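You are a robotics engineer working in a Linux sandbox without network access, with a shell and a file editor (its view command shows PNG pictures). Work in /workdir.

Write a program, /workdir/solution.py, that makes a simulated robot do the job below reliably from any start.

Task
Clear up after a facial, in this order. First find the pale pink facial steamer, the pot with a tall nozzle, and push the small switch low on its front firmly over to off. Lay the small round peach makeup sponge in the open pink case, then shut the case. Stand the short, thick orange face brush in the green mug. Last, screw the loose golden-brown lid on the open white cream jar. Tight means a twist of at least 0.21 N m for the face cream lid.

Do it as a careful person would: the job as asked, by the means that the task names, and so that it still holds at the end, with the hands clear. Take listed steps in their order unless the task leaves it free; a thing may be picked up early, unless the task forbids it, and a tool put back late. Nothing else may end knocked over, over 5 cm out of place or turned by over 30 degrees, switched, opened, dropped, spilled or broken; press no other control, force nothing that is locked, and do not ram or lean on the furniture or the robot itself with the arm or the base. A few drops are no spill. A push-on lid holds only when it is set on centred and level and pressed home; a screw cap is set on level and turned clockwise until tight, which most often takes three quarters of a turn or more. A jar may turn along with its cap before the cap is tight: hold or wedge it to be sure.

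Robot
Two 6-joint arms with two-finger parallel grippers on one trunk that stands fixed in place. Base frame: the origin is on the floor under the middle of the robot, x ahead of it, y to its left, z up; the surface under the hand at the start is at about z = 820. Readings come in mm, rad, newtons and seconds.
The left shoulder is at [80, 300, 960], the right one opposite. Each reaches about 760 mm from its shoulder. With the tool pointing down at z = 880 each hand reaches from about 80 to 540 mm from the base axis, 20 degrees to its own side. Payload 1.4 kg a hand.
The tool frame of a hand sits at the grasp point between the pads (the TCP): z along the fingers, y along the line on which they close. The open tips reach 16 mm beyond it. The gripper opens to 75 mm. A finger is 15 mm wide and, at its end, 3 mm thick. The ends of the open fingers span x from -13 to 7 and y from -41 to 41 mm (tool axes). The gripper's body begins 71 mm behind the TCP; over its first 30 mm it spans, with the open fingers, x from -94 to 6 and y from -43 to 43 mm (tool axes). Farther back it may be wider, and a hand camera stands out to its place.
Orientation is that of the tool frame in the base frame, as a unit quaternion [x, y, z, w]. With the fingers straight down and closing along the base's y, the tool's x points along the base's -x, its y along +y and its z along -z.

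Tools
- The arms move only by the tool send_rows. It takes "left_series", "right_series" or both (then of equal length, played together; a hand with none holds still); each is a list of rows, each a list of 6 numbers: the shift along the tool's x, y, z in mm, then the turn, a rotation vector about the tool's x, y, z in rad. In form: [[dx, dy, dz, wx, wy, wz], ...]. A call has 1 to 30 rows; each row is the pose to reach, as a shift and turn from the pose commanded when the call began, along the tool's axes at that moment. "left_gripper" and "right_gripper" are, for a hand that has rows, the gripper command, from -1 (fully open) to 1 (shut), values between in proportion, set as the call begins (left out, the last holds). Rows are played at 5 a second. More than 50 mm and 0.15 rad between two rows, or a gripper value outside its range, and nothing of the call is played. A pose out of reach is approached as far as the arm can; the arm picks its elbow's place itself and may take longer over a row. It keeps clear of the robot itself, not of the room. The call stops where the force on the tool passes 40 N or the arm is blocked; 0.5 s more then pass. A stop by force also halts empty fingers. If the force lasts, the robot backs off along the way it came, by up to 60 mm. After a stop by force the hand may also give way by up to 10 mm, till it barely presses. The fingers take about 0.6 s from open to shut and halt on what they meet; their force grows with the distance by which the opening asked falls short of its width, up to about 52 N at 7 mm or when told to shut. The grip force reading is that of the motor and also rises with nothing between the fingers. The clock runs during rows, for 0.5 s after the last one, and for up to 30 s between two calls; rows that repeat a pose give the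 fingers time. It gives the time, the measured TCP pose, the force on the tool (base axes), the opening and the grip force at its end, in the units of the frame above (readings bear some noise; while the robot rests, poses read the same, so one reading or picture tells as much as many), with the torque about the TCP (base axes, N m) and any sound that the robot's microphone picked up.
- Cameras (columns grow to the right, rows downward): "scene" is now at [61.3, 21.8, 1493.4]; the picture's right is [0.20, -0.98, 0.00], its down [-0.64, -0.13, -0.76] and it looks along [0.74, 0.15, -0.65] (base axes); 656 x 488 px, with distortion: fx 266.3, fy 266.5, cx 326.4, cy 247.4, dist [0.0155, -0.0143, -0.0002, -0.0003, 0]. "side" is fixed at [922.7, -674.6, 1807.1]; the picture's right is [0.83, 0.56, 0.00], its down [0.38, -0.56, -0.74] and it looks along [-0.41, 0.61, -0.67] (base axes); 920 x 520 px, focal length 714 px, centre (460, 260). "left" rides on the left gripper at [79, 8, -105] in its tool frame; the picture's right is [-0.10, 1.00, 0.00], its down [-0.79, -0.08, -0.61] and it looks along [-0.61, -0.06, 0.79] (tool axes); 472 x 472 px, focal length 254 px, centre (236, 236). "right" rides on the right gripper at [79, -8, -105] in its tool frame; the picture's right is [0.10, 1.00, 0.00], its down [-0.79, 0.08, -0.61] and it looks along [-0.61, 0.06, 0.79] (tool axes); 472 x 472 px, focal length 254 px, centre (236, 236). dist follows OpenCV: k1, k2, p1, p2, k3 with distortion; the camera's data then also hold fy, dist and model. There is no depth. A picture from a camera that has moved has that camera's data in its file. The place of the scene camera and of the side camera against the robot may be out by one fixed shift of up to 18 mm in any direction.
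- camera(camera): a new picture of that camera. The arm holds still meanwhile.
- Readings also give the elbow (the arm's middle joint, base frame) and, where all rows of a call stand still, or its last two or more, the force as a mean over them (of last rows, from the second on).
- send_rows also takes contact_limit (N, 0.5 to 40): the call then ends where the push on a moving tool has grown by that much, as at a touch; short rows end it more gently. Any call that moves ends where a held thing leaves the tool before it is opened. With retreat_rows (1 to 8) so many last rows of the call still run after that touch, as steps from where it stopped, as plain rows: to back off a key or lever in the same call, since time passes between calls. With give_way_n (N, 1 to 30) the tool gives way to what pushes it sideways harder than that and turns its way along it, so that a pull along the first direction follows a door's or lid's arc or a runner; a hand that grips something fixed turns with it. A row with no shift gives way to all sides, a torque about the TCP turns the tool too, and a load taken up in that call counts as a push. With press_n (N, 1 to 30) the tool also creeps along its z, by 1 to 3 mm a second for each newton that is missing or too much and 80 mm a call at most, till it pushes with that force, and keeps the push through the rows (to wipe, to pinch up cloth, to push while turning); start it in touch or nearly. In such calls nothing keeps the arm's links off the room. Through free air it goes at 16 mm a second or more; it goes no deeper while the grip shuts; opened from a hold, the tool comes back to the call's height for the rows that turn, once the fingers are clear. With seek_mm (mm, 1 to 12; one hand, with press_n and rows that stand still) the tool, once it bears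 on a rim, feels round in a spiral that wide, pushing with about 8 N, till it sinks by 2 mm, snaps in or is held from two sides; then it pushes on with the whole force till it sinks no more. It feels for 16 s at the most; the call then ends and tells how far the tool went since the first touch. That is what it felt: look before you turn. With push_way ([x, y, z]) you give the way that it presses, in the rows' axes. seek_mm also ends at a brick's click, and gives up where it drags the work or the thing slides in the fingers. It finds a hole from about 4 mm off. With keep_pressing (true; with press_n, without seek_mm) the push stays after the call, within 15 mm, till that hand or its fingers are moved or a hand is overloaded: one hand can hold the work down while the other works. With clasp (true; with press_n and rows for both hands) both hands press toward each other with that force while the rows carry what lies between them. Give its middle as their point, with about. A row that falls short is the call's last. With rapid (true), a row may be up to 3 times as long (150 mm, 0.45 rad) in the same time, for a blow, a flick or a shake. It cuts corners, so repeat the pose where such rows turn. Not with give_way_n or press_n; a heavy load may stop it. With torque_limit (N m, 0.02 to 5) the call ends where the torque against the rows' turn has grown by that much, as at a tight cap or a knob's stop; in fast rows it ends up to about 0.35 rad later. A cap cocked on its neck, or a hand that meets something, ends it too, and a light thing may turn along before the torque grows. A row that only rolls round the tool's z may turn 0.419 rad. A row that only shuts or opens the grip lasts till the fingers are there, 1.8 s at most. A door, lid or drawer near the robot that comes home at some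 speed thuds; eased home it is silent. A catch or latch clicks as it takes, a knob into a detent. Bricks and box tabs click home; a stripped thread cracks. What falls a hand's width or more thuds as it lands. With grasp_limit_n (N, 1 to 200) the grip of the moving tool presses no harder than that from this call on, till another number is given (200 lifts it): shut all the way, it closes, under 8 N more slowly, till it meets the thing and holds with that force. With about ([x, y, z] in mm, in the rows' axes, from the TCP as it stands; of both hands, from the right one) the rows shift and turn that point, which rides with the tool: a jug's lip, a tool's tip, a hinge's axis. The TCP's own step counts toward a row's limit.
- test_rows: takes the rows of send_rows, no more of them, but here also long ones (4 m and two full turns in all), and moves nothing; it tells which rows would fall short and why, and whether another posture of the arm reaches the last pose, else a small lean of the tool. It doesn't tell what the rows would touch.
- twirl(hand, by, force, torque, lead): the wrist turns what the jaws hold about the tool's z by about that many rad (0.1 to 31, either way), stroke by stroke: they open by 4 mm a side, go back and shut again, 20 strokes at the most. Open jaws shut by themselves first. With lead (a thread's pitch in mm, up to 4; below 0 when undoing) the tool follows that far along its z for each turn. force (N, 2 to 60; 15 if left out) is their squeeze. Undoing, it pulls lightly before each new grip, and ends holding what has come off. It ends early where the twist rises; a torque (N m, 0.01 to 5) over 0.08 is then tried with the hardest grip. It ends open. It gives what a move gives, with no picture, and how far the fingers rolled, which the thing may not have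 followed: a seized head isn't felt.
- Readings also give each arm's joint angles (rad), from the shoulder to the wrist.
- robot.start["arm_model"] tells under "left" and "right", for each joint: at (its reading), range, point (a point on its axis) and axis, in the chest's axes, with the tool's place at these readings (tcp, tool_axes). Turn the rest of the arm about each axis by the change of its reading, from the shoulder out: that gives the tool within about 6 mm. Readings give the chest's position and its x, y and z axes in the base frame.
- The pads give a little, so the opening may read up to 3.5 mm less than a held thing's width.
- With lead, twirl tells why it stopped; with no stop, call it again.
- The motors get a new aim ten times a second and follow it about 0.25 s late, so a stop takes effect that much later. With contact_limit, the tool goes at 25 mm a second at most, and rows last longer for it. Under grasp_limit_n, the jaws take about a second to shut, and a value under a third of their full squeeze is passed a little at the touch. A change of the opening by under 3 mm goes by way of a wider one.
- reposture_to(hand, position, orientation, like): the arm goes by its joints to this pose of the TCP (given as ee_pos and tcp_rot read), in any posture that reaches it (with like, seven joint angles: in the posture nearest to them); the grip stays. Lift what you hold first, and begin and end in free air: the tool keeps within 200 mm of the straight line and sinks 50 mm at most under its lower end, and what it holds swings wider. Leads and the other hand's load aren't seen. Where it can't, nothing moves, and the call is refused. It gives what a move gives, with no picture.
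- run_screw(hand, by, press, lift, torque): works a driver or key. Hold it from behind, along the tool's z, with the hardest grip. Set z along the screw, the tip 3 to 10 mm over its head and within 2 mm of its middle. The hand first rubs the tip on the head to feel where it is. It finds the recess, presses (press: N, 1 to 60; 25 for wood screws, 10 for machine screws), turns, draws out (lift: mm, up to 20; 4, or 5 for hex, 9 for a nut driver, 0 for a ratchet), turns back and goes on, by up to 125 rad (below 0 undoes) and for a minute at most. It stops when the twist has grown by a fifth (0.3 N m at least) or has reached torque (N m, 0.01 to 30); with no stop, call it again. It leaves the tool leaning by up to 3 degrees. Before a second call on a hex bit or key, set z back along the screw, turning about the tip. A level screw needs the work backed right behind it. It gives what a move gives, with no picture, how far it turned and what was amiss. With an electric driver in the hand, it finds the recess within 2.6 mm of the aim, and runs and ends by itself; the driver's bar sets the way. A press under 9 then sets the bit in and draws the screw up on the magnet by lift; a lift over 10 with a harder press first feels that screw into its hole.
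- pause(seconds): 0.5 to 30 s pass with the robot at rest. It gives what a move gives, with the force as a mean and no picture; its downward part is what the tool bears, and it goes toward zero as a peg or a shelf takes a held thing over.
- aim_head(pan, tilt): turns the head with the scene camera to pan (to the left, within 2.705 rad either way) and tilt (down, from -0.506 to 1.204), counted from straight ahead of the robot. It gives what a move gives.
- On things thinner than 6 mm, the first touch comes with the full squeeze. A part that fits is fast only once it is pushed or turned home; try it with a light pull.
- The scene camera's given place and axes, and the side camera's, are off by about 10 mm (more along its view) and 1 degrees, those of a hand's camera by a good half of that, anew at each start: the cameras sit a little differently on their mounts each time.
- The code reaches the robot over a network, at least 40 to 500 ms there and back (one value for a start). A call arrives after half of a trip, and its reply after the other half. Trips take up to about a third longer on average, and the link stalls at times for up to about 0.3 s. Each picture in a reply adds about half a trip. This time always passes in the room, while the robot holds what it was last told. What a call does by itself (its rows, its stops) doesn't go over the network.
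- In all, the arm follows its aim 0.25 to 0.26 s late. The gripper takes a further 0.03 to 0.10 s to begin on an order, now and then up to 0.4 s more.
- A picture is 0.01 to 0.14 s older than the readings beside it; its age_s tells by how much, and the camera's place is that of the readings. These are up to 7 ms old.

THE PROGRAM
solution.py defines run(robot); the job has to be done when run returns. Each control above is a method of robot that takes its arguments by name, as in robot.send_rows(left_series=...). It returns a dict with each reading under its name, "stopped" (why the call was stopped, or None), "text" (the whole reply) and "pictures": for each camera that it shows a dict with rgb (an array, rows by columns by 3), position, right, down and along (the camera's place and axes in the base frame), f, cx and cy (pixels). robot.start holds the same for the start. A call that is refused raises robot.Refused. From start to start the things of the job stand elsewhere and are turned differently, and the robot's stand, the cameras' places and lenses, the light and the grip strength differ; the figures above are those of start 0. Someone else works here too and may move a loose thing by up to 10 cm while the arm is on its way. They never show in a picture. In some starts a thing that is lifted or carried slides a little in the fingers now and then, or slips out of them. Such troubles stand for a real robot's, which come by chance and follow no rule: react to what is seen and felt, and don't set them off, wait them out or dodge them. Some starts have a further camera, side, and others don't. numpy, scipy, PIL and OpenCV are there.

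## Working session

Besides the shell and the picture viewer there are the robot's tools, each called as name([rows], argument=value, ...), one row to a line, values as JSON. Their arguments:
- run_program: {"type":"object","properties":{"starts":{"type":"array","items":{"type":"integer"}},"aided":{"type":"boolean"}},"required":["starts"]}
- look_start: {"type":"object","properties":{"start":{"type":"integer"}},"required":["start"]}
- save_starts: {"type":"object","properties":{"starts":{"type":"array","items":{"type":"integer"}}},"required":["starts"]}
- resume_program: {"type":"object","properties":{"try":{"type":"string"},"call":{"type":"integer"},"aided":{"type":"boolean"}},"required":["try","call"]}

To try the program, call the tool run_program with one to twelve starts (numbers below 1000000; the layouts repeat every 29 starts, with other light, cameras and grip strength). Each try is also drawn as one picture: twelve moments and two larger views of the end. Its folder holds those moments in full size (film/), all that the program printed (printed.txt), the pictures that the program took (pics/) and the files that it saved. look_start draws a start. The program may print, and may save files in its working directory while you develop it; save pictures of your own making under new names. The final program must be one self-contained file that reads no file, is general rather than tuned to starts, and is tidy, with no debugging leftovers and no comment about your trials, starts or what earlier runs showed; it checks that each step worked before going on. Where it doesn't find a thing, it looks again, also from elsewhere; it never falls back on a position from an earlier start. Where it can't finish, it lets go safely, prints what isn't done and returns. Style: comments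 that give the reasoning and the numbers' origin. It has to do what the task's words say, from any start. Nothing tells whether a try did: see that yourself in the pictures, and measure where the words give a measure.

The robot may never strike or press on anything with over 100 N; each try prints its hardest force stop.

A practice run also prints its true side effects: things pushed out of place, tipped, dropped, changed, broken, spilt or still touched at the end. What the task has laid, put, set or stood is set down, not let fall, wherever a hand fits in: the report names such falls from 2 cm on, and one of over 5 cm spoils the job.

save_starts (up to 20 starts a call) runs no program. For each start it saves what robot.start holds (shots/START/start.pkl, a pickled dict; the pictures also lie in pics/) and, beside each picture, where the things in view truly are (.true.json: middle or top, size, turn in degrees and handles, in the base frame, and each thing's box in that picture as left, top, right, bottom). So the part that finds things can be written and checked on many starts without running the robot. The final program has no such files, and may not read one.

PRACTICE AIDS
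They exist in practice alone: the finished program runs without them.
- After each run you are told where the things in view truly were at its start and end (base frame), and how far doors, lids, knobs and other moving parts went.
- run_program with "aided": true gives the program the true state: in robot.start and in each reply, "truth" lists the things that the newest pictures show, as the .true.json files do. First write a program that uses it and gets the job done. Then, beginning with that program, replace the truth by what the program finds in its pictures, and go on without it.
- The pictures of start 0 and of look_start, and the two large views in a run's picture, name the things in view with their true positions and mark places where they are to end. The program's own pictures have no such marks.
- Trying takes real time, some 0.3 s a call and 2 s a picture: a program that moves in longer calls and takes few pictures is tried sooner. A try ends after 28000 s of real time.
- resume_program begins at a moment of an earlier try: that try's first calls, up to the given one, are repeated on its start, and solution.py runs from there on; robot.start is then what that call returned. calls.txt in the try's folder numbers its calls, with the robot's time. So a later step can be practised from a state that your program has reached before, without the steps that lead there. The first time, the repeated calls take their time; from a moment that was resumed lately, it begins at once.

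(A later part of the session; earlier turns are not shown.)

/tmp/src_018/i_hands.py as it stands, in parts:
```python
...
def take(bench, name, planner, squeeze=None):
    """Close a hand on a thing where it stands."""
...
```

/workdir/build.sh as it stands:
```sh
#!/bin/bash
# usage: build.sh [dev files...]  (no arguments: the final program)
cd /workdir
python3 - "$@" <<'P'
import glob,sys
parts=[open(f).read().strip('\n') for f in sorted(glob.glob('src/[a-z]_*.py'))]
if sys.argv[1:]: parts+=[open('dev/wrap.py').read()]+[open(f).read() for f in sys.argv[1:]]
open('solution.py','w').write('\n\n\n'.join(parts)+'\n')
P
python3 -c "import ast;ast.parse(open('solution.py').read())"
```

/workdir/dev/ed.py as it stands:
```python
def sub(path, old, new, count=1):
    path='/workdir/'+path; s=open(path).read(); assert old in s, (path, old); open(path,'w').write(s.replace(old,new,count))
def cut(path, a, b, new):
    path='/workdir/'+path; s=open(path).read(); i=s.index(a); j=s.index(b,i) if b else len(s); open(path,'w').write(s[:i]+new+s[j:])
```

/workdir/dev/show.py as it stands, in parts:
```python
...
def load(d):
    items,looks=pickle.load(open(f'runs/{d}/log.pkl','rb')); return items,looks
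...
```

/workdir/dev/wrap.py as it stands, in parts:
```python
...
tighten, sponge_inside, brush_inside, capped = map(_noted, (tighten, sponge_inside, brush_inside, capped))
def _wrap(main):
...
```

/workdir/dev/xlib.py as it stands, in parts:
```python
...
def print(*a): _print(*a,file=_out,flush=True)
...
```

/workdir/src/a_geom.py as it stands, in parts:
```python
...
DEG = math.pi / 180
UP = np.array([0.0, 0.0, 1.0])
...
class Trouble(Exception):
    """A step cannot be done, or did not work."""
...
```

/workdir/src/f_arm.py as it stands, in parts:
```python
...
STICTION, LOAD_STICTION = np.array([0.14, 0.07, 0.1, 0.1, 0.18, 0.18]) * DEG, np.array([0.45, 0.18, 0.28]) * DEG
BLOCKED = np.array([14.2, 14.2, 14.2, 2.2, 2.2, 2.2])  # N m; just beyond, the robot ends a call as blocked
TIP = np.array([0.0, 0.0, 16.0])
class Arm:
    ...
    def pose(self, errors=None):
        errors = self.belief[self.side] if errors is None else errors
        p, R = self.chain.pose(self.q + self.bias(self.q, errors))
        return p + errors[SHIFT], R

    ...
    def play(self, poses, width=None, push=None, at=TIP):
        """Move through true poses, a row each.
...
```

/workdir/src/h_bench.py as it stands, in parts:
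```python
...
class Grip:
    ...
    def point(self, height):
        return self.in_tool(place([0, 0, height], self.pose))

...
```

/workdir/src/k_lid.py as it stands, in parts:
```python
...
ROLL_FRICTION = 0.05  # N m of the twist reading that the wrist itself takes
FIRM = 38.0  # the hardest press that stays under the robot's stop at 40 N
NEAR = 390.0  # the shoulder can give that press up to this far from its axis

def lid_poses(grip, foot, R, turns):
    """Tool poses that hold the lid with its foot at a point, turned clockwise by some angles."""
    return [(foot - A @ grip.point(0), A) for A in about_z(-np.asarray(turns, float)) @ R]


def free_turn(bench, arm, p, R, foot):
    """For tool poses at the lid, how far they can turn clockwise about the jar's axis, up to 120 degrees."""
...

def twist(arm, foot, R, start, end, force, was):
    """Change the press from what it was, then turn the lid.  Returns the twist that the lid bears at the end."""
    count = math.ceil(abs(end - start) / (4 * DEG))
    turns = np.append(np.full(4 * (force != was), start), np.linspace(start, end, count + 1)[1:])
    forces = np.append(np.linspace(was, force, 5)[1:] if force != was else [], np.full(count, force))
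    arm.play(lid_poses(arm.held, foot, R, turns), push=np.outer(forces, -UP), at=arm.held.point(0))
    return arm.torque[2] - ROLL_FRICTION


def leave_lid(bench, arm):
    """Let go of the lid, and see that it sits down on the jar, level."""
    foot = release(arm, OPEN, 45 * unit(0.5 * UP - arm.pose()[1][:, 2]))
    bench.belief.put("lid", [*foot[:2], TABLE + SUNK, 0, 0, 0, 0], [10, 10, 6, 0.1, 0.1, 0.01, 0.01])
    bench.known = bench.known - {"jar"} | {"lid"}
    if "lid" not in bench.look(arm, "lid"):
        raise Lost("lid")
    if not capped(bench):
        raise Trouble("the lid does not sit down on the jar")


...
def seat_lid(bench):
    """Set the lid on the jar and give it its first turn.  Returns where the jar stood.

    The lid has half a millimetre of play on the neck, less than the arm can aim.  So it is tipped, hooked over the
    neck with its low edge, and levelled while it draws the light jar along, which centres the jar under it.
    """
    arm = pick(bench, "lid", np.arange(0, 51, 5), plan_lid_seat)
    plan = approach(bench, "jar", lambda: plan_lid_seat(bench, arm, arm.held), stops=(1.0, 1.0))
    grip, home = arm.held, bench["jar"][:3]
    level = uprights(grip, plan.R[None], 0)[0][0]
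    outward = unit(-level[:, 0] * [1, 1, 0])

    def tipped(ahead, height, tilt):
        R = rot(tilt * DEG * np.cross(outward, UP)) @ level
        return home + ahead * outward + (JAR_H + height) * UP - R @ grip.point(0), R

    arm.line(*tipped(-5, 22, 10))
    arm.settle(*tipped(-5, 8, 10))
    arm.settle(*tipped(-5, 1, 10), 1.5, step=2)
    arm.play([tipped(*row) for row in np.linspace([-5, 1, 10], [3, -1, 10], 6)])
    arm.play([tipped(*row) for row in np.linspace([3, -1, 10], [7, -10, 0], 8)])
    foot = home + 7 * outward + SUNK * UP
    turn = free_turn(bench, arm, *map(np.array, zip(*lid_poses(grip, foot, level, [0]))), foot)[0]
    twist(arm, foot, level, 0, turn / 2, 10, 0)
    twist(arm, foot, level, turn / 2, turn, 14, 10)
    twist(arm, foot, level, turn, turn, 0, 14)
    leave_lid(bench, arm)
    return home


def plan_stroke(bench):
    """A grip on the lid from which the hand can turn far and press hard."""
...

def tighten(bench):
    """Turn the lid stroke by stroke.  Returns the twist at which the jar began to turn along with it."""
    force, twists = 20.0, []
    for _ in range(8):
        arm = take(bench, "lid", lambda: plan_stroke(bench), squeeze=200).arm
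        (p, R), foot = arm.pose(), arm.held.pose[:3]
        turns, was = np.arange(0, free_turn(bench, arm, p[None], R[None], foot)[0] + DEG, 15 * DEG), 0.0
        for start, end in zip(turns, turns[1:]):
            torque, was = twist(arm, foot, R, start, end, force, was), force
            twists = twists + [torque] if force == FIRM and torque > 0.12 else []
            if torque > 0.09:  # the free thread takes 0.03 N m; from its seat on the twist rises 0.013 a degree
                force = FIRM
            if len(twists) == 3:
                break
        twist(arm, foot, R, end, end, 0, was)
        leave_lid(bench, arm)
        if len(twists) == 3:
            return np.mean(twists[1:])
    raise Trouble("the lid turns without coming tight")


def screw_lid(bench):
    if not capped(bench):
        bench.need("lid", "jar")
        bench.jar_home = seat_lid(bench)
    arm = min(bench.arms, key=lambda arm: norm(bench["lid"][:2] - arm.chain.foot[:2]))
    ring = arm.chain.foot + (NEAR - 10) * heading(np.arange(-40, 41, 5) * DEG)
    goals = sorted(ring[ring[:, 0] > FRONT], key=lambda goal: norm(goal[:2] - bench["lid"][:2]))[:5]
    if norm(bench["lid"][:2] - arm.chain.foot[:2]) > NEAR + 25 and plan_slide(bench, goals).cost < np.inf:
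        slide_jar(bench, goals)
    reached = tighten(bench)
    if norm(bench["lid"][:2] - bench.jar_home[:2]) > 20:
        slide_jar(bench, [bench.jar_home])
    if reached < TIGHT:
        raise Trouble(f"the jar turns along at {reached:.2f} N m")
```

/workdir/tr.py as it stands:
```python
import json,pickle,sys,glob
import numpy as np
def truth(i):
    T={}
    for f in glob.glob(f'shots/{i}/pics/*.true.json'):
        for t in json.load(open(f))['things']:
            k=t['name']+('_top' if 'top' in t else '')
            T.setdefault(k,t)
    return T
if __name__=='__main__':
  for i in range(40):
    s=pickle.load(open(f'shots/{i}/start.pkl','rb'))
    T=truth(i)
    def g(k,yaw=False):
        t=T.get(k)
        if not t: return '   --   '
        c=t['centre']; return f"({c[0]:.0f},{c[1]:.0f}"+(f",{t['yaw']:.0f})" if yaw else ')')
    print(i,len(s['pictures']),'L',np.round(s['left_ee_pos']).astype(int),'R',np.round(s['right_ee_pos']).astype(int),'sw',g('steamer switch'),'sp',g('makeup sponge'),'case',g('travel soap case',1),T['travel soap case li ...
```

```bash
cd /workdir && cat dev/wrap.py dev/full.py dev/plan3.py dev/c13.py dev/ed.py; python3 tr.py
```

```text
# ==== development wrapper
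import pickle, time as _time, traceback
np.set_printoptions(suppress=True, precision=1, linewidth=220)
_out = open('out.txt', 'w')
def note(*a): print(*[str(x).replace('\n', ' | ') for x in a], file=_out, flush=True)
class _Log:
    def __init__(s, robot):
        s.r = robot; s.items = [('start', {}, robot.start)]; s.start = robot.start; s.Refused = robot.Refused; s.n = 0
    def __getattr__(s, name):
        f = getattr(s.r, name)
        def g(**k):
            out = f(**k); s.n += 1; s.items.append((name, k, out))
            extra = {a: b for a, b in out.items() if 'sound' in a or 'heard' in a or 'reach' in a or 'short' in a}
            if out.get('stopped') or extra: note(f'#{s.n}', name, 'STOPPED', out.get('stopped'), extra)
            return out
        return g
_looks = []
_absorb, _learn, _find, _look = Belief.absorb, Bench.learn, find, Bench.look
_found = []
def find(view, name, *a, **k):
    s = _find(view, name, *a, **k)
    if s: s.sup0 = s.support
    _found.append((name, s, view.eye)); return s
def _learn2(self, view, camera, eye_of, wanted, lost):
    before = {n: self[n] for n in self.known}
    seen = _learn(self, view, camera, eye_of, wanted, lost)
    _looks.append(dict(n=self.robot.n, tints=sum([a.tints[:-1] for a in self.arms if a.side == camera], []), camera=camera, eye=view.eye, blind=np.packbits(view.blind), found=[(n, s and s.pose, s and (s.overlap, s.sup0), e, s and s.pixels[s.weight > .3]) for n, s, e in _found], belief={n: self[n] for n in self.known}))
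    txt = ' '.join(f"{n}:{s.overlap:.2f}/{s.sup0:.2f}" + (f"/{norm(self[n][:3] - before[n][:3]):.1f}" if n in before else '') if s else f"{n}:-" for n, s, e in _found); _found.clear()
    note(f'#{self.robot.n} look', camera, wanted if camera != 'scene' else '', txt)
    for a in self.arms:
        if a.held and a.side == camera: note('    held', a.held.point(HOLDS[a.held.name].height), np.degrees(np.arcsin(a.held.axis()[:2])), 'w', a.width)
    return seen
Bench.learn = _learn2
def _absorb2(self, camera, eye_of, sightings, sure):
    before = {s.name: (self[s.name].copy(), self.spread(s.name)[:2].max()) for s in sightings}
    m = _absorb(self, camera, eye_of, sightings, sure)
    if len(m) < len(sightings): note('    DROPPED', [s.name for s in sightings if s not in m])
    far = [n for n, (p, sp) in before.items() if norm(self[n][:2] - p[:2]) > max(12, 3 * sp)]
    if far: note('    MOVED', far)
    return m
Belief.absorb = _absorb2
_travel = Bench.travel
def _travel2(self, arm, p, R, width=None):
    note(f'#{self.robot.n} travel', arm.side, p, 'q', np.degrees(arm.chain.solve(p, R)[0]).round(), 'lean', round(math.degrees(math.acos(-R[2, 2])))); return _travel(self, arm, p, R, width)
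Bench.travel = _travel2
_settle = Arm.settle
def _settle2(self, p, R, *a, **k):
    n = self.robot.n; r = _settle(self, p, R, *a, **k); q, A = self.pose()
    note(f'#{self.robot.n} settle {self.robot.n - n}x', p, 'err', q - p, np.degrees(rotvec(A @ R.T)), 'F', self.force); return r
Arm.settle = _settle2
def truth_of(robot, *names):
    for nm, k, r in robot.items[::-1]:
        if 'truth' in r:
            T = {t['name']: t for t in r['truth'] if 'centre' in t}
            return [(T[k]['centre'], T[k].get('yaw'), T[k].get('tilt')) if k in T else None for k in names]
_play = Arm.play
def _play2(self, poses, width=None, push=None, at=TIP):
    _play(self, poses, width, push, at)
    if push is not None and not self.held:
        T = [t for nm, k, r in self.robot.items[-1:] for t in r.get('truth', []) if t['name'] == 'steamer switch']
        note(f'#{self.robot.n} push', np.reshape(push, (-1, 3))[-1], 'lag', self.pose()[0] - poses[-1][0], 'tip', self.pose()[0] + self.pose()[1] @ TIP, T and (T[0]['pivot'], T[0]['now']))
    if self.held and self.held.name == 'lid' and len(poses) and (push is not None or (self.pose()[0] + self.pose()[1] @ self.held.point(0))[2] < TABLE + 49):
        p, R = self.pose(); T = truth_of(self.robot, 'face cream lid', 'face cream jar'); r = self.robot.items[-1][2]
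        note(f'#{self.robot.n} lid', None if push is None else -np.ravel(push)[-1], p + R @ self.held.point(0), 'F', np.array(r.get(self.side + '_mean force', self.force)), 'Tz', self.torque[2], 'w', self.width, T and [t and (*map(int, t[0]), int(t[1]), t[2]) for t in T], T and all(T) and round((T[0][1] - T[1][1]) % 360))
Arm.play = _play2
_attempt, _back_off = attempt, back_off
def attempt(bench, step):
    note('=====', step.__name__, f'#{bench.robot.n}'); return _attempt(bench, step)
def back_off(bench, trouble):
    note('!!!!!', f'#{bench.robot.n}', repr(trouble), [f.name for f in traceback.extract_tb(trouble.__traceback__)][1:]); print('!', bench.robot.n, str(trouble)[:50]); return _back_off(bench, trouble)
def _noted(f):
    def g(*a, **k):
        r = f(*a, **k); note('   ', f.__name__, '->', r); return r
    return g
tighten, sponge_inside, brush_inside, capped = map(_noted, (tighten, sponge_inside, brush_inside, capped))
def _wrap(main):
    def run(robot):
        robot = _Log(robot)
        try: main(robot)
        except Exception: note(traceback.format_exc()[-900:]); print(traceback.format_exc()[-200:])
        finally:
            note('cpu', _time.process_time())
            pickle.dump((robot.items, _looks), open('log.pkl', 'wb'))
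    return run
run = _wrap(run)
from plan1 import *
def bench_of(i):
    st=pickle.load(open(f'shots/{i}/start.pkl','rb')); b=Bench(Rob(st)); T=start_truth(i)
    for n in T: b.enter(n,T[n])
    b.parked={b.arms[1]}
    return b
def show(p):
    if p.cost==np.inf: return 'INF'
    q=np.degrees(p.arm.chain.solve(p.p,p.R)[0]).round()
    return f"{p.cost:.1f}{p.arm.side[0]} l{math.degrees(math.acos(-p.R[2,2])):.0f} r{q[5]:.0f}"
if __name__=='__main__':
  for i in range(29):
    b=bench_of(i); o=f'{i:2d}'
    p=plan_switch(b,8.3); o+=' sw '+show(p)
    if p.cost<np.inf: o+=f" az {math.degrees(math.atan2(p.R[1,2],p.R[0,2])):.0f} gap {clearance(p.arm,p.p[None],p.R[None],3.5,b.obstacles('switch'),floor=0)[0]:.0f} floor {clearance(p.arm,p.p[None],p.R[None],3.5,[])[0]:.1f}"
    print(o,flush=True)
import re,glob,sys,numpy as np
rows=[]
for f in sorted(sum([glob.glob(f'runs/{p}*/out.txt') for p in sys.argv[1:]],[])):
    rel0=None; o=[]
    for l in open(f):
        m=re.match(r'#\d+ lid (\S+) \[(.*?)\] F \[(.*?)\] Tz (\S+) w \S+ .* (\d+)$',l.strip())
        if not m: continue
        if m[1]=='None': rel0=last=int(m[5]); tot=0; continue
        rel=int(m[5]); tot+=(last-rel+20)%360-20; last=rel
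        N=float(m[1]); F=[float(x) for x in m[3].split()]; p=[float(x) for x in m[2].split()]
        if N>0: rows.append((tot,N,F[2],float(m[4]))); o.append(f'{tot}:{m[4]}'+(f'({F[2]:.0f})' if N>25 else ''))
    if o: print(f.split('/')[1][1:],'r%.0f'%np.hypot(p[0]-60,p[1]-300),' '.join(o))
r=np.array(rows)
for N in (10,14,20):
    k=(r[:,1]==N)&(r[:,0]<142); print(N,k.sum(),r[k,3].mean().round(3),r[k,3].std().round(3))
for a in range(140,180,4):
    k=(r[:,0]>=a)&(r[:,0]<a+4)
    if k.any(): print(a+1.5,k.sum(),r[k,3].mean().round(3),r[k,3].std().round(3),r[k,2].mean().round())
def sub(path, old, new, count=1):
    path='/workdir/'+path; s=open(path).read(); assert old in s, (path, old); open(path,'w').write(s.replace(old,new,count))
def cut(path, a, b, new):
    path='/workdir/'+path; s=open(path).read(); i=s.index(a); j=s.index(b,i) if b else len(s); open(path,'w').write(s[:i]+new+s[j:])
0 4 L [398 298 885] R [ 397 -303  884] sw (726,165) sp (610,30) case (507,-102,-140) 100.0 br (509,258) 0 mug (517,550,56) jar (417,175) lid (470,90)
1 4 L [306 300 885] R [ 398 -303  884] sw (776,115) sp (660,-20) case (669,-133,63) 100.0 br (629,193) 0 mug (451,370,-99) jar (473,139) lid (520,40)
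2 4 L [398 300 885] R [ 399 -300  885] sw (726,165) sp (610,30) case (480,-116,171) 100.0 br (602,211) 0 mug (391,467,-166) jar (449,242) lid (470,90)
3 4 L [497 302 886] R [ 305 -300  885] sw (676,115) sp (560,-20) case (452,-202,-156) 100.0 br (389,261) 0 mug (470,513,-159) jar (452,174) lid (420,40)
4 4 L [398 297 884] R [ 396 -300  884] sw (676,165) sp (560,30) case (423,-95,-151) 100.0 br (536,180) 0 mug (415,415,-31) jar (465,173) lid (420,90)
5 4 L [397 303 887] R [ 397 -300  886] sw (726,215) sp (610,80) case (485,55,-171) 100.0 br (507,212) 0 mug    --    jar (413,370) lid (470,140)
6 4 L [398 303 888] R [ 394 -300  886] sw (726,215) sp (610,80) case (421,-46,-163) 100.0 br (514,367) 0 mug (370,526,108) jar (560,178) lid (470,140)
7 4 L [308 302 886] R [ 398 -301  885] sw (726,165) sp (610,30) case (474,-99,-147) 100.0 br (455,345) 0 mug (428,472,-172) jar (493,219) lid (470,90)
8 4 L [398 302 888] R [ 396 -303  885] sw (776,215) sp (660,80) case (430,-5,-155) 100.0 br (552,237) 0 mug (558,486,-165) jar (440,338) lid (520,140)
9 4 L [398 299 885] R [ 396 -303  885] sw (726,165) sp (610,30) case (373,-110,-97) 100.0 br (542,327) 0 mug (440,540,-144) jar (465,213) lid (470,90)
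10 4 L [399 304 886] R [ 398 -301  885] sw (726,115) sp (610,-20) case (464,-162,140) 100.0 br (606,203) 0 mug (525,510,-98) jar (480,249) lid    --   
11 4 L [306 298 885] R [ 399 -300  885] sw (676,165) sp (560,30) case (371,-161,51) 100.0 br (468,337) 0 mug (443,472,131) jar (533,227) lid (420,90)
12 4 L [398 303 886] R [ 397 -300  884] sw (726,165) sp (610,30) case (531,-162,-169) 100.0 br (423,325) 0 mug (486,442,-18) jar (357,193) lid (470,90)
13 4 L [394 303 891] R [ 398 -301  885] sw (726,165) sp (610,30) case    --    100.0 br (604,242) 0 mug (482,498,31) jar (457,295) lid (470,90)
14 4 L [306 299 884] R [ 396 -300  884] sw (676,165) sp (560,30) case (406,-160,-37) 100.0 br (473,354) 0 mug (387,467,-172) jar (561,149) lid (420,90)
15 4 L [398 300 886] R [ 398 -297  886] sw (726,215) sp (610,80) case (445,-91,-79) 100.0 br (429,401) 0 mug (450,570,94) jar (613,222) lid (470,140)
16 4 L [400 301 885] R [ 394 -301  885] sw (726,165) sp (610,30) case (544,-143,-39) 100.0 br (526,281) 0 mug (526,456,-61) jar (402,223) lid (470,90)
17 4 L [397 300 886] R [ 398 -298  885] sw (726,165) sp (610,30) case (427,-85,-81) 100.0 br (421,385) 0 mug (444,546,43) jar (564,126) lid (470,90)
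18 4 L [397 299 885] R [ 398 -303  885] sw (726,165) sp (610,30) case (516,-146,-121) 100.0 br (545,227) 0 mug (438,459,-5) jar (489,348) lid (470,90)
19 4 L [397 302 886] R [ 399 -300  885] sw (726,165) sp (610,30) case (538,-119,-131) 100.0 br (477,322) 0 mug (434,490,-150) jar (382,226) lid (470,90)
20 4 L [398 302 884] R [ 397 -299  884] sw (726,165) sp (610,30) case (436,-146,149) 100.0 br (473,306) 0 mug (474,444,-14) jar (599,156) lid (470,90)
21 4 L [398 303 886] R [ 393 -300  884] sw (726,165) sp (610,30) case    --    100.0 br (553,193) 0 mug    --    jar (426,186) lid (470,90)
22 4 L [400 298 886] R [ 398 -303  884] sw (726,165) sp (610,30) case    --    100.0 br (475,311) 0 mug (419,480,16) jar (421,180) lid (470,90)
23 4 L [398 303 886] R [ 398 -300  885] sw (726,165) sp (610,30) case    --    100.0 br (557,180) 0 mug (483,521,27) jar (560,99) lid (470,90)
24 4 L [306 302 884] R [ 305 -298  884] sw (726,265) sp (610,130) case (372,31,20) 100.0 br (551,468) 0 mug (418,552,-27) jar (412,364) lid (470,190)
25 4 L [397 300 885] R [ 400 -297  886] sw (726,215) sp (610,80) case (404,43,167) 100.0 br (655,309) 0 mug (518,471,115) jar (556,322) lid (470,140)
26 4 L [398 302 886] R [ 398 -303  884] sw (676,165) sp (560,30) case    --    100.0 br (460,318) 0 mug (388,510,159) jar (371,230) lid (420,90)
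27 4 L [398 300 886] R [ 398 -303  886] sw (726,215) sp (610,80) case    --    100.0 br (498,463) 0 mug (471,560,-159) jar (351,251) lid (470,140)
28 4 L [309 300 885] R [ 398 -303  884] sw (776,165) sp (660,30) case (610,-125,28) 100.0 br (447,343) 0 mug (546,518,99) jar (525,229) lid (520,90)
29 4 L [397 299 885] R [ 397 -300  885] sw (726,165) sp (610,30) case (507,-102,-140) 100.0 br (509,258) 0 mug (517,550,56) jar (417,175) lid (470,90)
30 4 L [306 300 885] R [ 398 -299  884] sw (776,115) sp (660,-20) case (669,-133,63) 100.0 br (629,193) 0 mug (451,370,-99) jar (473,139) lid (520,40)
31 4 L [398 303 886] R [ 399 -300  885] sw (726,165) sp (610,30) case (480,-116,171) 100.0 br (602,211) 0 mug (391,467,-166) jar (449,242) lid (470,90)
32 4 L [497 302 886] R [ 305 -300  885] sw (676,115) sp (560,-20) case (452,-202,-156) 100.0 br (389,261) 0 mug (470,513,-159) jar (452,174) lid (420,40)
33 4 L [398 299 885] R [ 397 -303  884] sw (676,165) sp (560,30) case (423,-95,-151) 100.0 br (536,180) 0 mug (415,415,-31) jar (465,173) lid (420,90)
34 4 L [398 303 887] R [ 398 -301  886] sw (726,215) sp (610,80) case (485,55,-171) 100.0 br (507,212) 0 mug    --    jar (413,370) lid (470,140)
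35 4 L [396 303 887] R [ 394 -300  886] sw (726,215) sp (610,80) case (421,-46,-163) 100.0 br (514,367) 0 mug (370,526,108) jar (560,178) lid (470,140)
36 4 L [308 300 885] R [ 398 -302  885] sw (726,165) sp (610,30) case (474,-99,-147) 100.0 br (455,345) 0 mug (428,472,-172) jar (493,219) lid (470,90)
37 4 L [398 303 888] R [ 395 -303  885] sw (776,215) sp (660,80) case (430,-5,-155) 100.0 br (552,237) 0 mug (558,486,-165) jar (440,338) lid (520,140)
38 4 L [398 300 885] R [ 397 -297  884] sw (726,165) sp (610,30) case (373,-110,-97) 100.0 br (542,327) 0 mug (440,540,-144) jar (465,213) lid (470,90)
39 4 L [398 299 886] R [ 398 -301  884] sw (726,115) sp (610,-20) case (464,-162,140) 100.0 br (606,203) 0 mug (525,510,-98) jar (480,249) lid    --   
```

```bash
cd /workdir && python3 dev/c13.py 019 020; ls runs | tail -14; ls runs/020*0 | head -30; grep -h " lid 38" runs/020*/out.txt | cut -c1-110 | head -40
```

```text
19_start0 r382 50:0.09 102:0.06 116:0.06 130:0.14 145:0.09(33) 159:0.14(34) 172:0.29(33) 174:0.32(32) 174:0.3(34)
19_start2 r387 49:0.05 100:0.08 114:0.12 128:0.05 143:0.09 158:0.15 169:0.25(32) 172:0.3(31) 173:0.31(31)
19_start3 r379 49:0.07 101:0.11 13:0.1 28:0.06 43:0.09 57:0.11 60:0.15 71:0.3(35) 72:0.34(34) 72:0.24(34)
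19_start5 r357 49:0.09 98:0.07 112:0.11 127:0.08 142:0.06 157:0.12 162:0.13 163:0.24 174:0.33(32) 173:0.31(33) 174:0.33(33)
19_start6 r381 48:0.11 97:0.12 14:0.1 29:0.08 44:0.06 59:0.1 65:0.17 77:0.32(32) 77:0.29(33) 78:0.31(33)
20_start11 r391 42:0.1 90:0.05 14:0.1 29:0.09 44:0.07 58:0.06 67:0.12 71:0.18 81:0.18(32) 81:0.17(31) 82:0.35(32)
20_start7 r379 53:0.09 107:0.04 14:0.06 29:0.09 43:0.06 56:0.16 66:0.39(31) 67:0.31(32) 67:0.33(32)
20_start8 r362 54:0.11 108:0.09 122:0.07 137:0.12 152:0.12 160:0.17 167:0.22(30) 169:0.32(31) 170:0.31(30)
20_start9 r385 54:0.13 108:0.09 122:0.09 137:0.11 151:0.12 163:0.24 169:0.21(27) 171:0.23(28) 172:0.27(29) 171:0.17 172:0.37(29) 172:0.3(29) 171:0.26(29)
10 9 0.093 0.022
14 9 0.079 0.025
20 30 0.099 0.034
141.5 2 0.075 0.015 17.0
145.5 1 0.09 0.0 33.0
149.5 1 0.12 0.0 18.0
153.5 1 0.12 0.0 17.0
157.5 3 0.137 0.012 23.0
161.5 4 0.195 0.047 18.0
165.5 1 0.22 0.0 30.0
169.5 7 0.25 0.049 28.0
173.5 11 0.312 0.025 31.0
018_start15
018_start2
019_start0
019_start1
019_start2
019_start3
019_start5
019_start6
020_start1
020_start10
020_start11
020_start7
020_start8
020_start9
calls.txt
film
film.png
log.pkl
out.txt
pics
printed.txt
solution.py
#184 lid 38.0 [438.1 237.  846.9] F [-1.6  0.7 32.1] Tz 0.18 w 58.8 [(452, 242, 864, 84, 0), (452, 242, 843, 1
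#185 lid 38.0 [440.6 237.  846.9] F [ 0.5 -0.7 31.4] Tz 0.17 w 58.8 [(455, 242, 864, 69, 0), (455, 242, 843, 1
#198 lid 38.0 [441.6 238.5 848.3] F [ 0.8 -0.  31.9] Tz 0.35 w 58.4 [(455, 243, 864, 55, 0), (455, 243, 843, 8
#167 lid 38.0 [427.6 235.  844.6] F [ 0.5 -0.5 31.2] Tz 0.39 w 57.5 [(452, 228, 864, 107, 0), (452, 228, 843, 
#168 lid 38.0 [426.  236.1 844.9] F [ 0.2 -0.1 31.8] Tz 0.31 w 57.5 [(451, 230, 864, 92, 0), (451, 230, 843, 1
#169 lid 38.0 [427.  237.2 844.7] F [-1.7  0.1 31.5] Tz 0.33 w 57.5 [(451, 231, 864, 77, 0), (451, 231, 843, 1
#152 lid 38.0 [414.  346.8 844.6] F [ 1.4 -0.4 30.2] Tz 0.22 w 59.1 [(439, 340, 864, 117, 0), (439, 340, 843, 
#153 lid 38.0 [411.7 349.2 844.5] F [ 1.9  0.5 30.9] Tz 0.32 w 59.1 [(436, 343, 864, 103, 0), (436, 343, 843, 
#154 lid 38.0 [411.2 352.9 844.5] F [-0.9  0.7 30.3] Tz 0.31 w 59.1 [(436, 347, 864, 88, 0), (436, 347, 843, -
#167 lid 38.0 [445.  222.3 844.6] F [-1.5  0.4 27.4] Tz 0.21 w 57.5 [(472, 215, 864, 107, 1), (472, 215, 843, 
#168 lid 38.0 [444.8 224.2 844.6] F [ 0.7  0.7 27.7] Tz 0.23 w 57.5 [(472, 218, 864, 92, 0), (472, 218, 843, 1
#169 lid 38.0 [447.  226.5 844.4] F [ 1.4  1.3 28.9] Tz 0.27 w 57.5 [(474, 220, 864, 77, 0), (474, 220, 843, 1
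#188 lid 38.0 [439.5 229.8 843.6] F [ 1.6  0.1 28.9] Tz 0.37 w 58.5 [(467, 223, 864, 47, 0), (467, 223, 843, 8
#189 lid 38.0 [434.1 233.2 843.2] F [ 0.1  0.1 28.6] Tz 0.3 w 58.2 [(462, 227, 864, 31, 0), (462, 227, 843, 64
#190 lid 38.0 [431.1 237.9 843.1] F [-0.2  0.6 28.7] Tz 0.26 w 58.0 [(459, 231, 864, 16, 0), (459, 231, 843, 4
```

```bash
cd /workdir && python3 - <<'P'
import pickle
items,looks=pickle.load(open('runs/020_start7/log.pkl','rb'))
r=items[-1][2]
for t in r['truth']:
    if 'cream' in t['name']: print(t)
r=items[168][2]
print({k:v for k,v in r.items() if k not in('truth','pictures')})
P
cat runs/020_start7/printed.txt; tail -5 runs/020_start7/calls.txt; cat dev/full.py; ls dev
```

```text
{'name': 'face cream jar', 'centre': [491.0, 221.0, 843.0], 'size': [60.0, 60.0, 46.0], 'yaw': 149.0, 'tilt': 0, 'foot_top_z': [820.0, 866.0]}
{'name': 'face cream lid', 'centre': [491.0, 221.0, 864.0], 'size': [61.0, 58.0, 13.0], 'yaw': 75.0, 'tilt': 0, 'foot_top_z': [857.0, 870.0]}
{'stopped': None, 'text': "clock: 340.5\nleft_ee_pos: [445.2, 229.7, 863.4]\nleft_tcp_rot: [0.695, 0.712, -0.068, 0.073]\nleft_wrist_force: [0.4, -1.6, 31.7]\nleft_mean force: [0.25, -0.14, 31.8]\nleft_ft_torque: [-0.17, -0.14, 0.31]\nleft_width: 57.5\nleft_finger_force: 58.9\nleft_joint angles: [0.206, 0.515, 0.0, 1.621, 0.951, 1.377, -1.335]\nleft_elbow: [206.9, 269.0, 1190.0]\nright_ee_pos: [76.4, -564.8, 1033.5]\nright_tcp_rot: [0.656, 0.744, -0.09, 0.09]\nright_wrist_force: [0.0, -0.1, 0.3]\nright_mean force: [0.03, 0.02, 0.19]\nright_ft_torque: [0.02, 0.0, 0.05]\nright_width: 75.1\nright_finger_force: 0.2\nright_joint angles: [-1.499, -0.073, 0.0, 1.67, 1.29, 1.573, -0.054]\nright_elbow: [59.8, -301.0, 1223.0]\nleft joints allow a turn about the tool's z of: [0.524, -3.491]\nchest position: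 [-0.5, -0.0, 960.1]\nchest axes: [[1.0, 0.0, 0.0005], [0.0, 1.0, 0.0003], [-0.0005, -0.0003, 1.0]]\nhead pan, tilt: [0.302, 0.899]", 'clock': 340.5, 'left_ee_pos': [445.2, 229.7, 863.4], 'left_tcp_rot': [0.695, 0.712, -0.068, 0.073], 'left_wrist_force': [0.4, -1.6, 31.7], 'left_mean force': [0.25, -0.14, 31.8], 'left_ft_torque': [-0.17, -0.14, 0.31], 'left_width': 57.5, 'left_finger_force': 58.9, 'left_joint angles': [0.206, 0.515, 0.0, 1.621, 0.951, 1.377, -1.335], 'left_elbow': [206.9, 269.0, 1190.0], 'right_ee_pos': [76.4, -564.8, 1033.5], 'right_tcp_rot': [0.656, 0.744, -0.09, 0.09], 'right_wrist_force': [0.0, -0.1, 0.3], 'right_mean force': [0.03, 0.02, 0.19], 'right_ft_torque': [0.02, 0.0, 0.05], 'right_width': 75.1, 'right_finger_force': 0.2, 'right_joint angles': [-1.499, -0.073, 0.0, 1.67, 1.29, 1.573, -0.054], 'right_elbow': [59.8, -301.0, 1223.0], "left joints allow a turn about the tool's z of": [0.524, -3.491], 'chest position': [-0.5, -0.0, 960.1], 'chest axes': [[1.0, 0.0, 0.0005], [0.0, 1.0, 0.0003], [-0.0005, -0.0003, 1.0]], 'head pan, tilt': [0.302, 0.899]}
All done.
184 368.7 s send_rows
185 371.4 s send_rows
186 373.2 s send_rows
187 375.6 s send_rows
188 376.0 s camera
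run = _wrap(run)
b1.py
b2.py
b3.py
b4.py
b5.py
b6.py
b7.py
b8.py
b9.py
c1.py
c10.py
c11.py
c12.py
c13.py
c2.py
c3.py
c4.py
c5.py
c6.py
c7.py
c8.py
c9.py
cams.py
col.py
e1.py
e2.py
e3.py
ed.py
fing.pkl
fing.py
fing2.py
full.py
g2.py
grip_view.py
kin.py
lib.py
mont.py
plan1.py
plan2.py
plan3.py
pnp.pkl
pnp.py
pnp2.py
pnp3.py
replay.py
show.py
stiff.py
stiff2.py
stiff3.py
stiff4.py
t1.py
t2.py
t3.py
t4.py
t5.py
t6.py
t7.py
views.pkl
vis0.py
wrap.py
x1.py
x2.py
x3.py
xlib.py
z1.py
z2.py
```

```bash
cd /workdir && for s in 020_start7 020_start9 019_start3; do grep -h " lid " runs/$s/out.txt | cut -c1-75 | tail -13; echo; done
```

```text
#127 lid 10.0 [483.9 226.  855.8] F [-0.1 -0.2 10.1] Tz 0.09 w 59.8 [(502, 
#128 lid 14.0 [484.2 225.7 854.9] F [-3.9  0.1 13.1] Tz 0.04 w 59.8 [(501, 
#129 lid 0.0 [483.4 224.9 858.4] F [-5.3  1.1 -1.4] Tz 0.02 w 59.8 [(500, 2
#148 lid None [435.5 234.1 858.2] F [ 6.3 -1.2  0.1] Tz -0.03 w 59.8 [(454,
#163 lid 20.0 [433.4 234.2 853.3] F [-0.9 -0.2 16.5] Tz 0.06 w 57.5 [(454, 
#164 lid 20.0 [433.4 234.  853.3] F [ 0.7  0.2 17.1] Tz 0.09 w 57.5 [(454, 
#165 lid 20.0 [433.5 234.3 853.1] F [ 1.9 -1.  18.3] Tz 0.06 w 57.5 [(453, 
#166 lid 20.0 [432.5 234.2 853. ] F [-0.7 -0.1 16.9] Tz 0.16 w 57.5 [(453, 
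#167 lid 38.0 [427.6 235.  844.6] F [ 0.5 -0.5 31.2] Tz 0.39 w 57.5 [(452, 
#168 lid 38.0 [426.  236.1 844.9] F [ 0.2 -0.1 31.8] Tz 0.31 w 57.5 [(451, 
#169 lid 38.0 [427.  237.2 844.7] F [-1.7  0.1 31.5] Tz 0.33 w 57.5 [(451, 
#170 lid 0.0 [433.4 236.6 856.6] F [-1.1  0.7  0.3] Tz 0.05 w 57.5 [(452, 2
#185 lid None [473.5 227.4 856.8] F [-7.3  1.8  0. ] Tz -0.04 w 60.2 [(491,

#163 lid 20.0 [449.9 220.  853.9] F [ 1.2 -0.7 18. ] Tz 0.09 w 57.5 [(474, 
#164 lid 20.0 [449.6 219.8 853.6] F [-1.9  0.6 16.9] Tz 0.11 w 57.5 [(474, 
#165 lid 20.0 [449.7 219.8 853.6] F [ 1.4 -0.3 18. ] Tz 0.12 w 57.5 [(474, 
#166 lid 20.0 [449.  219.8 853.5] F [ 1.1  0.1 17.4] Tz 0.24 w 57.5 [(473, 
#167 lid 38.0 [445.  222.3 844.6] F [-1.5  0.4 27.4] Tz 0.21 w 57.5 [(472, 
#168 lid 38.0 [444.8 224.2 844.6] F [ 0.7  0.7 27.7] Tz 0.23 w 57.5 [(472, 
#169 lid 38.0 [447.  226.5 844.4] F [ 1.4  1.3 28.9] Tz 0.27 w 57.5 [(474, 
#170 lid 0.0 [452.6 225.9 858.8] F [ 1.4  0.5 -0.1] Tz 0.07 w 57.5 [(473, 2
#187 lid 20.0 [448.5 229.  852.3] F [ 0.7  0.1 18.1] Tz 0.17 w 58.5 [(472, 
#188 lid 38.0 [439.5 229.8 843.6] F [ 1.6  0.1 28.9] Tz 0.37 w 58.5 [(467, 
#189 lid 38.0 [434.1 233.2 843.2] F [ 0.1  0.1 28.6] Tz 0.3 w 58.2 [(462, 2
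#190 lid 38.0 [431.1 237.9 843.1] F [-0.2  0.6 28.7] Tz 0.26 w 58.0 [(459, 
#191 lid 0.0 [440.1 238.7 856.4] F [-0.7  0.4  0.7] Tz 0.06 w 58.0 [(461, 2

#125 lid 14.0 [465.4 170.6 856.8] F [-2.3 -0.1 13.3] Tz 0.11 w 60.3 [(460, 
#126 lid 0.0 [465.6 170.8 858.3] F [ 3.2 -1.1  0.6] Tz 0.08 w 60.3 [(460, 1
#144 lid None [429.9 199.2 858. ] F [ 5.  -2.5  0.1] Tz 0.05 w 60.3 [(424, 
#156 lid 20.0 [429.2 196.6 855.5] F [-0.3  0.4 17.9] Tz 0.1 w 59.2 [(424, 1
#157 lid 20.0 [429.1 196.4 855.3] F [ 0.5  0.3 18.9] Tz 0.06 w 59.2 [(424, 
#158 lid 20.0 [429.  196.3 855.1] F [ 0.7  0.6 19.3] Tz 0.09 w 59.2 [(424, 
#159 lid 20.0 [429.2 195.6 855. ] F [-1.9  0.8 17.5] Tz 0.11 w 59.2 [(424, 
#160 lid 20.0 [426.9 194.8 855. ] F [-1.6 -0.1 18. ] Tz 0.15 w 59.2 [(421, 
#161 lid 38.0 [422.8 195.6 848.7] F [-2.6 -0.5 34.7] Tz 0.3 w 59.2 [(421, 1
#162 lid 38.0 [420.1 196.2 849. ] F [-2.6 -0.5 34.3] Tz 0.34 w 59.2 [(418, 
#163 lid 38.0 [419.4 197.6 848.9] F [-3.9 -0.3 33.9] Tz 0.24 w 59.2 [(416, 
#164 lid 0.0 [424.4 196.9 856.5] F [-0.2 -0.4  0.4] Tz 0.08 w 59.2 [(417, 1
#175 lid None [454.3 176.9 856.9] F [-6.2  3.3  0.1] Tz -0.03 w 59.2 [(449,
```

```bash
cd /workdir && python3 - <<'P'
import sys; sys.path.insert(0,'dev')
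from ed import *
cut('src/k_lid.py','def twist(','def leave_lid','''def twist(arm, foot, R, turns, forces):
    """Turn the lid through some angles while pressing it down.  Returns the twist that it bears at the end."""
    turns, forces = np.broadcast_arrays(turns, forces)
    arm.play(lid_poses(arm.held, foot, R, turns), push=np.outer(forces, -UP), at=arm.held.point(0))
    return arm.torque[2] - ROLL_FRICTION


''')
cut('src/k_lid.py','    twist(arm, foot, level, 0, turn / 2, 10, 0)','    leave_lid(bench, arm)\n    return home','''    twist(arm, foot, level, 0, [2.5, 5, 7.5, 10])
    twist(arm, foot, level, np.linspace(0, turn, 22), np.linspace(10, 14, 22))
    twist(arm, foot, level, turn, [10, 7, 3, 0])
''')
cut('src/k_lid.py','def tighten(','def screw_lid','''def tighten(bench):
    """Turn the lid stroke by stroke.  Returns the twist at which the jar began to turn along with it."""
    twists = []
    for _ in range(8):
        arm = take(bench, "lid", lambda: plan_stroke(bench), squeeze=200).arm
        (p, R), foot = arm.pose(), arm.held.pose[:3]

        def sunk():  # under this load the arm reads a centimetre too low, and the press has to count from there
            now, axes = arm.pose()
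            return np.append(foot[:2], (now + axes @ arm.held.point(0))[2])

        turns = np.arange(0, free_turn(bench, arm, p[None], R[None], foot)[0] + DEG, 15 * DEG)
        twist(arm, foot, R, 0, np.linspace(5, FIRM, 6))
        twist(arm, sunk(), R, 0, [FIRM] * 2)
        for start, end in zip(turns, turns[1:]):
            torque = twist(arm, sunk(), R, np.linspace(start, end, 5)[1:], FIRM)
            # The free thread takes 0.04 N m.  From its seat on the twist rises by 0.011 a degree, so within three
            # such steps the jar turns along.
            twists = twists + [torque] if torque > 0.14 else []
            if len(twists) == 3:
                break
        twist(arm, foot, R, end, np.linspace(FIRM - 8, 0, 5))
        leave_lid(bench, arm)
        if len(twists) == 3:
            return np.mean(twists[1:])
    raise Trouble("the lid turns without coming tight")


''')
sub('src/k_lid.py','FIRM = 38.0  # the hardest press that stays under the robot\'s stop at 40 N\nNEAR = 390.0','FIRM = 37.5  # the hardest press that stays under the robot\'s stop at 40 N\nNEAR = 380.0')
sub('src/k_lid.py','> NEAR + 25 and','> NEAR + 15 and')
sub('src/f_arm.py','BLOCKED = np.array([14.2, 14.2, 14.2, 2.2, 2.2, 2.2])','BLOCKED = np.array([13.5, 13.5, 13.5, 2.2, 2.2, 2.2])')
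sub('dev/wrap.py',"'Tz', self.torque[2], 'w', self.width,","'Tz', self.torque[2], 'w', self.width, 'gap', np.degrees(self.aim - self.q).round(2).tolist(),")
P
cat > dev/lidonly.py <<'P'
STEPS = STEPS[4:]
run = _wrap(run)
P
cat dev/full.py; tail -3 dev/wrap.py; ./build.sh dev/lidonly.py
```

```text
run = _wrap(run)
            note('cpu', _time.process_time())
            pickle.dump((robot.items, _looks), open('log.pkl', 'wb'))
    return run
```

```bash
cd /workdir && sed -n 40,48p src/k_lid.py && grep -n "def tighten" -A32 src/k_lid.py && cat dev/lidonly.py && ./build.sh dev/lidonly.py && tail -3 solution.py
```

```text
    # The way in starts so far up and out that the camera sees the whole jar past the lid's near edge.
    outward, camera = unit(-R[:, :, 0] * [1, 1, 0]), R @ (arm.mount[0] - grip.point(0))
    slope = (norm(camera[:, :2]) - LID_R) / np.maximum(camera[:, 2], 1)
    out = 55 * UP + np.maximum(LID_R + NECK_R + 10 - 55 * slope, 0)[:, None] * outward
    cost = cramped(free, 35 * DEG, 100 * DEG) + 2 * (1 + R[:, 2, 2])
    return plan_contact(arm, p, R, out, cost, 70, bench.obstacles("lid", "jar"), 5, 20)


def twist(arm, foot, R, turns, forces):
146:def tighten(bench):
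147-    """Turn the lid stroke by stroke.  Returns the twist at which the jar began to turn along with it."""
148-    twists = []
149-    for _ in range(8):
150-        arm = take(bench, "lid", lambda: plan_stroke(bench), squeeze=200).arm
151-        (p, R), foot = arm.pose(), arm.held.pose[:3]
152-
153-        def sunk():  # under this load the arm reads a centimetre too low, and the press has to count from there
154-            now, axes = arm.pose()
155-            return np.append(foot[:2], (now + axes @ arm.held.point(0))[2])
156-
157-        turns = np.arange(0, free_turn(bench, arm, p[None], R[None], foot)[0] + DEG, 15 * DEG)
158-        twist(arm, foot, R, 0, np.linspace(5, FIRM, 6))
159-        twist(arm, sunk(), R, 0, [FIRM] * 2)
160-        for start, end in zip(turns, turns[1:]):
161-            torque = twist(arm, sunk(), R, np.linspace(start, end, 5)[1:], FIRM)
162-            # The free thread takes 0.04 N m.  From its seat on the twist rises by 0.011 a degree, so within three
163-            # such steps the jar turns along.
164-            twists = twists + [torque] if torque > 0.14 else []
165-            if len(twists) == 3:
166-                break
167-        twist(arm, foot, R, end, np.linspace(FIRM - 8, 0, 5))
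168-        leave_lid(bench, arm)
169-        if len(twists) == 3:
170-            return np.mean(twists[1:])
171-    raise Trouble("the lid turns without coming tight")
172-
173-
174-def screw_lid(bench):
175-    if not capped(bench):
176-        bench.need("lid", "jar")
177-        bench.jar_home = seat_lid(bench)
178-    arm = min(bench.arms, key=lambda arm: norm(bench["lid"][:2] - arm.chain.foot[:2]))
STEPS = STEPS[4:]
run = _wrap(run)
STEPS = STEPS[4:]
run = _wrap(run)
```

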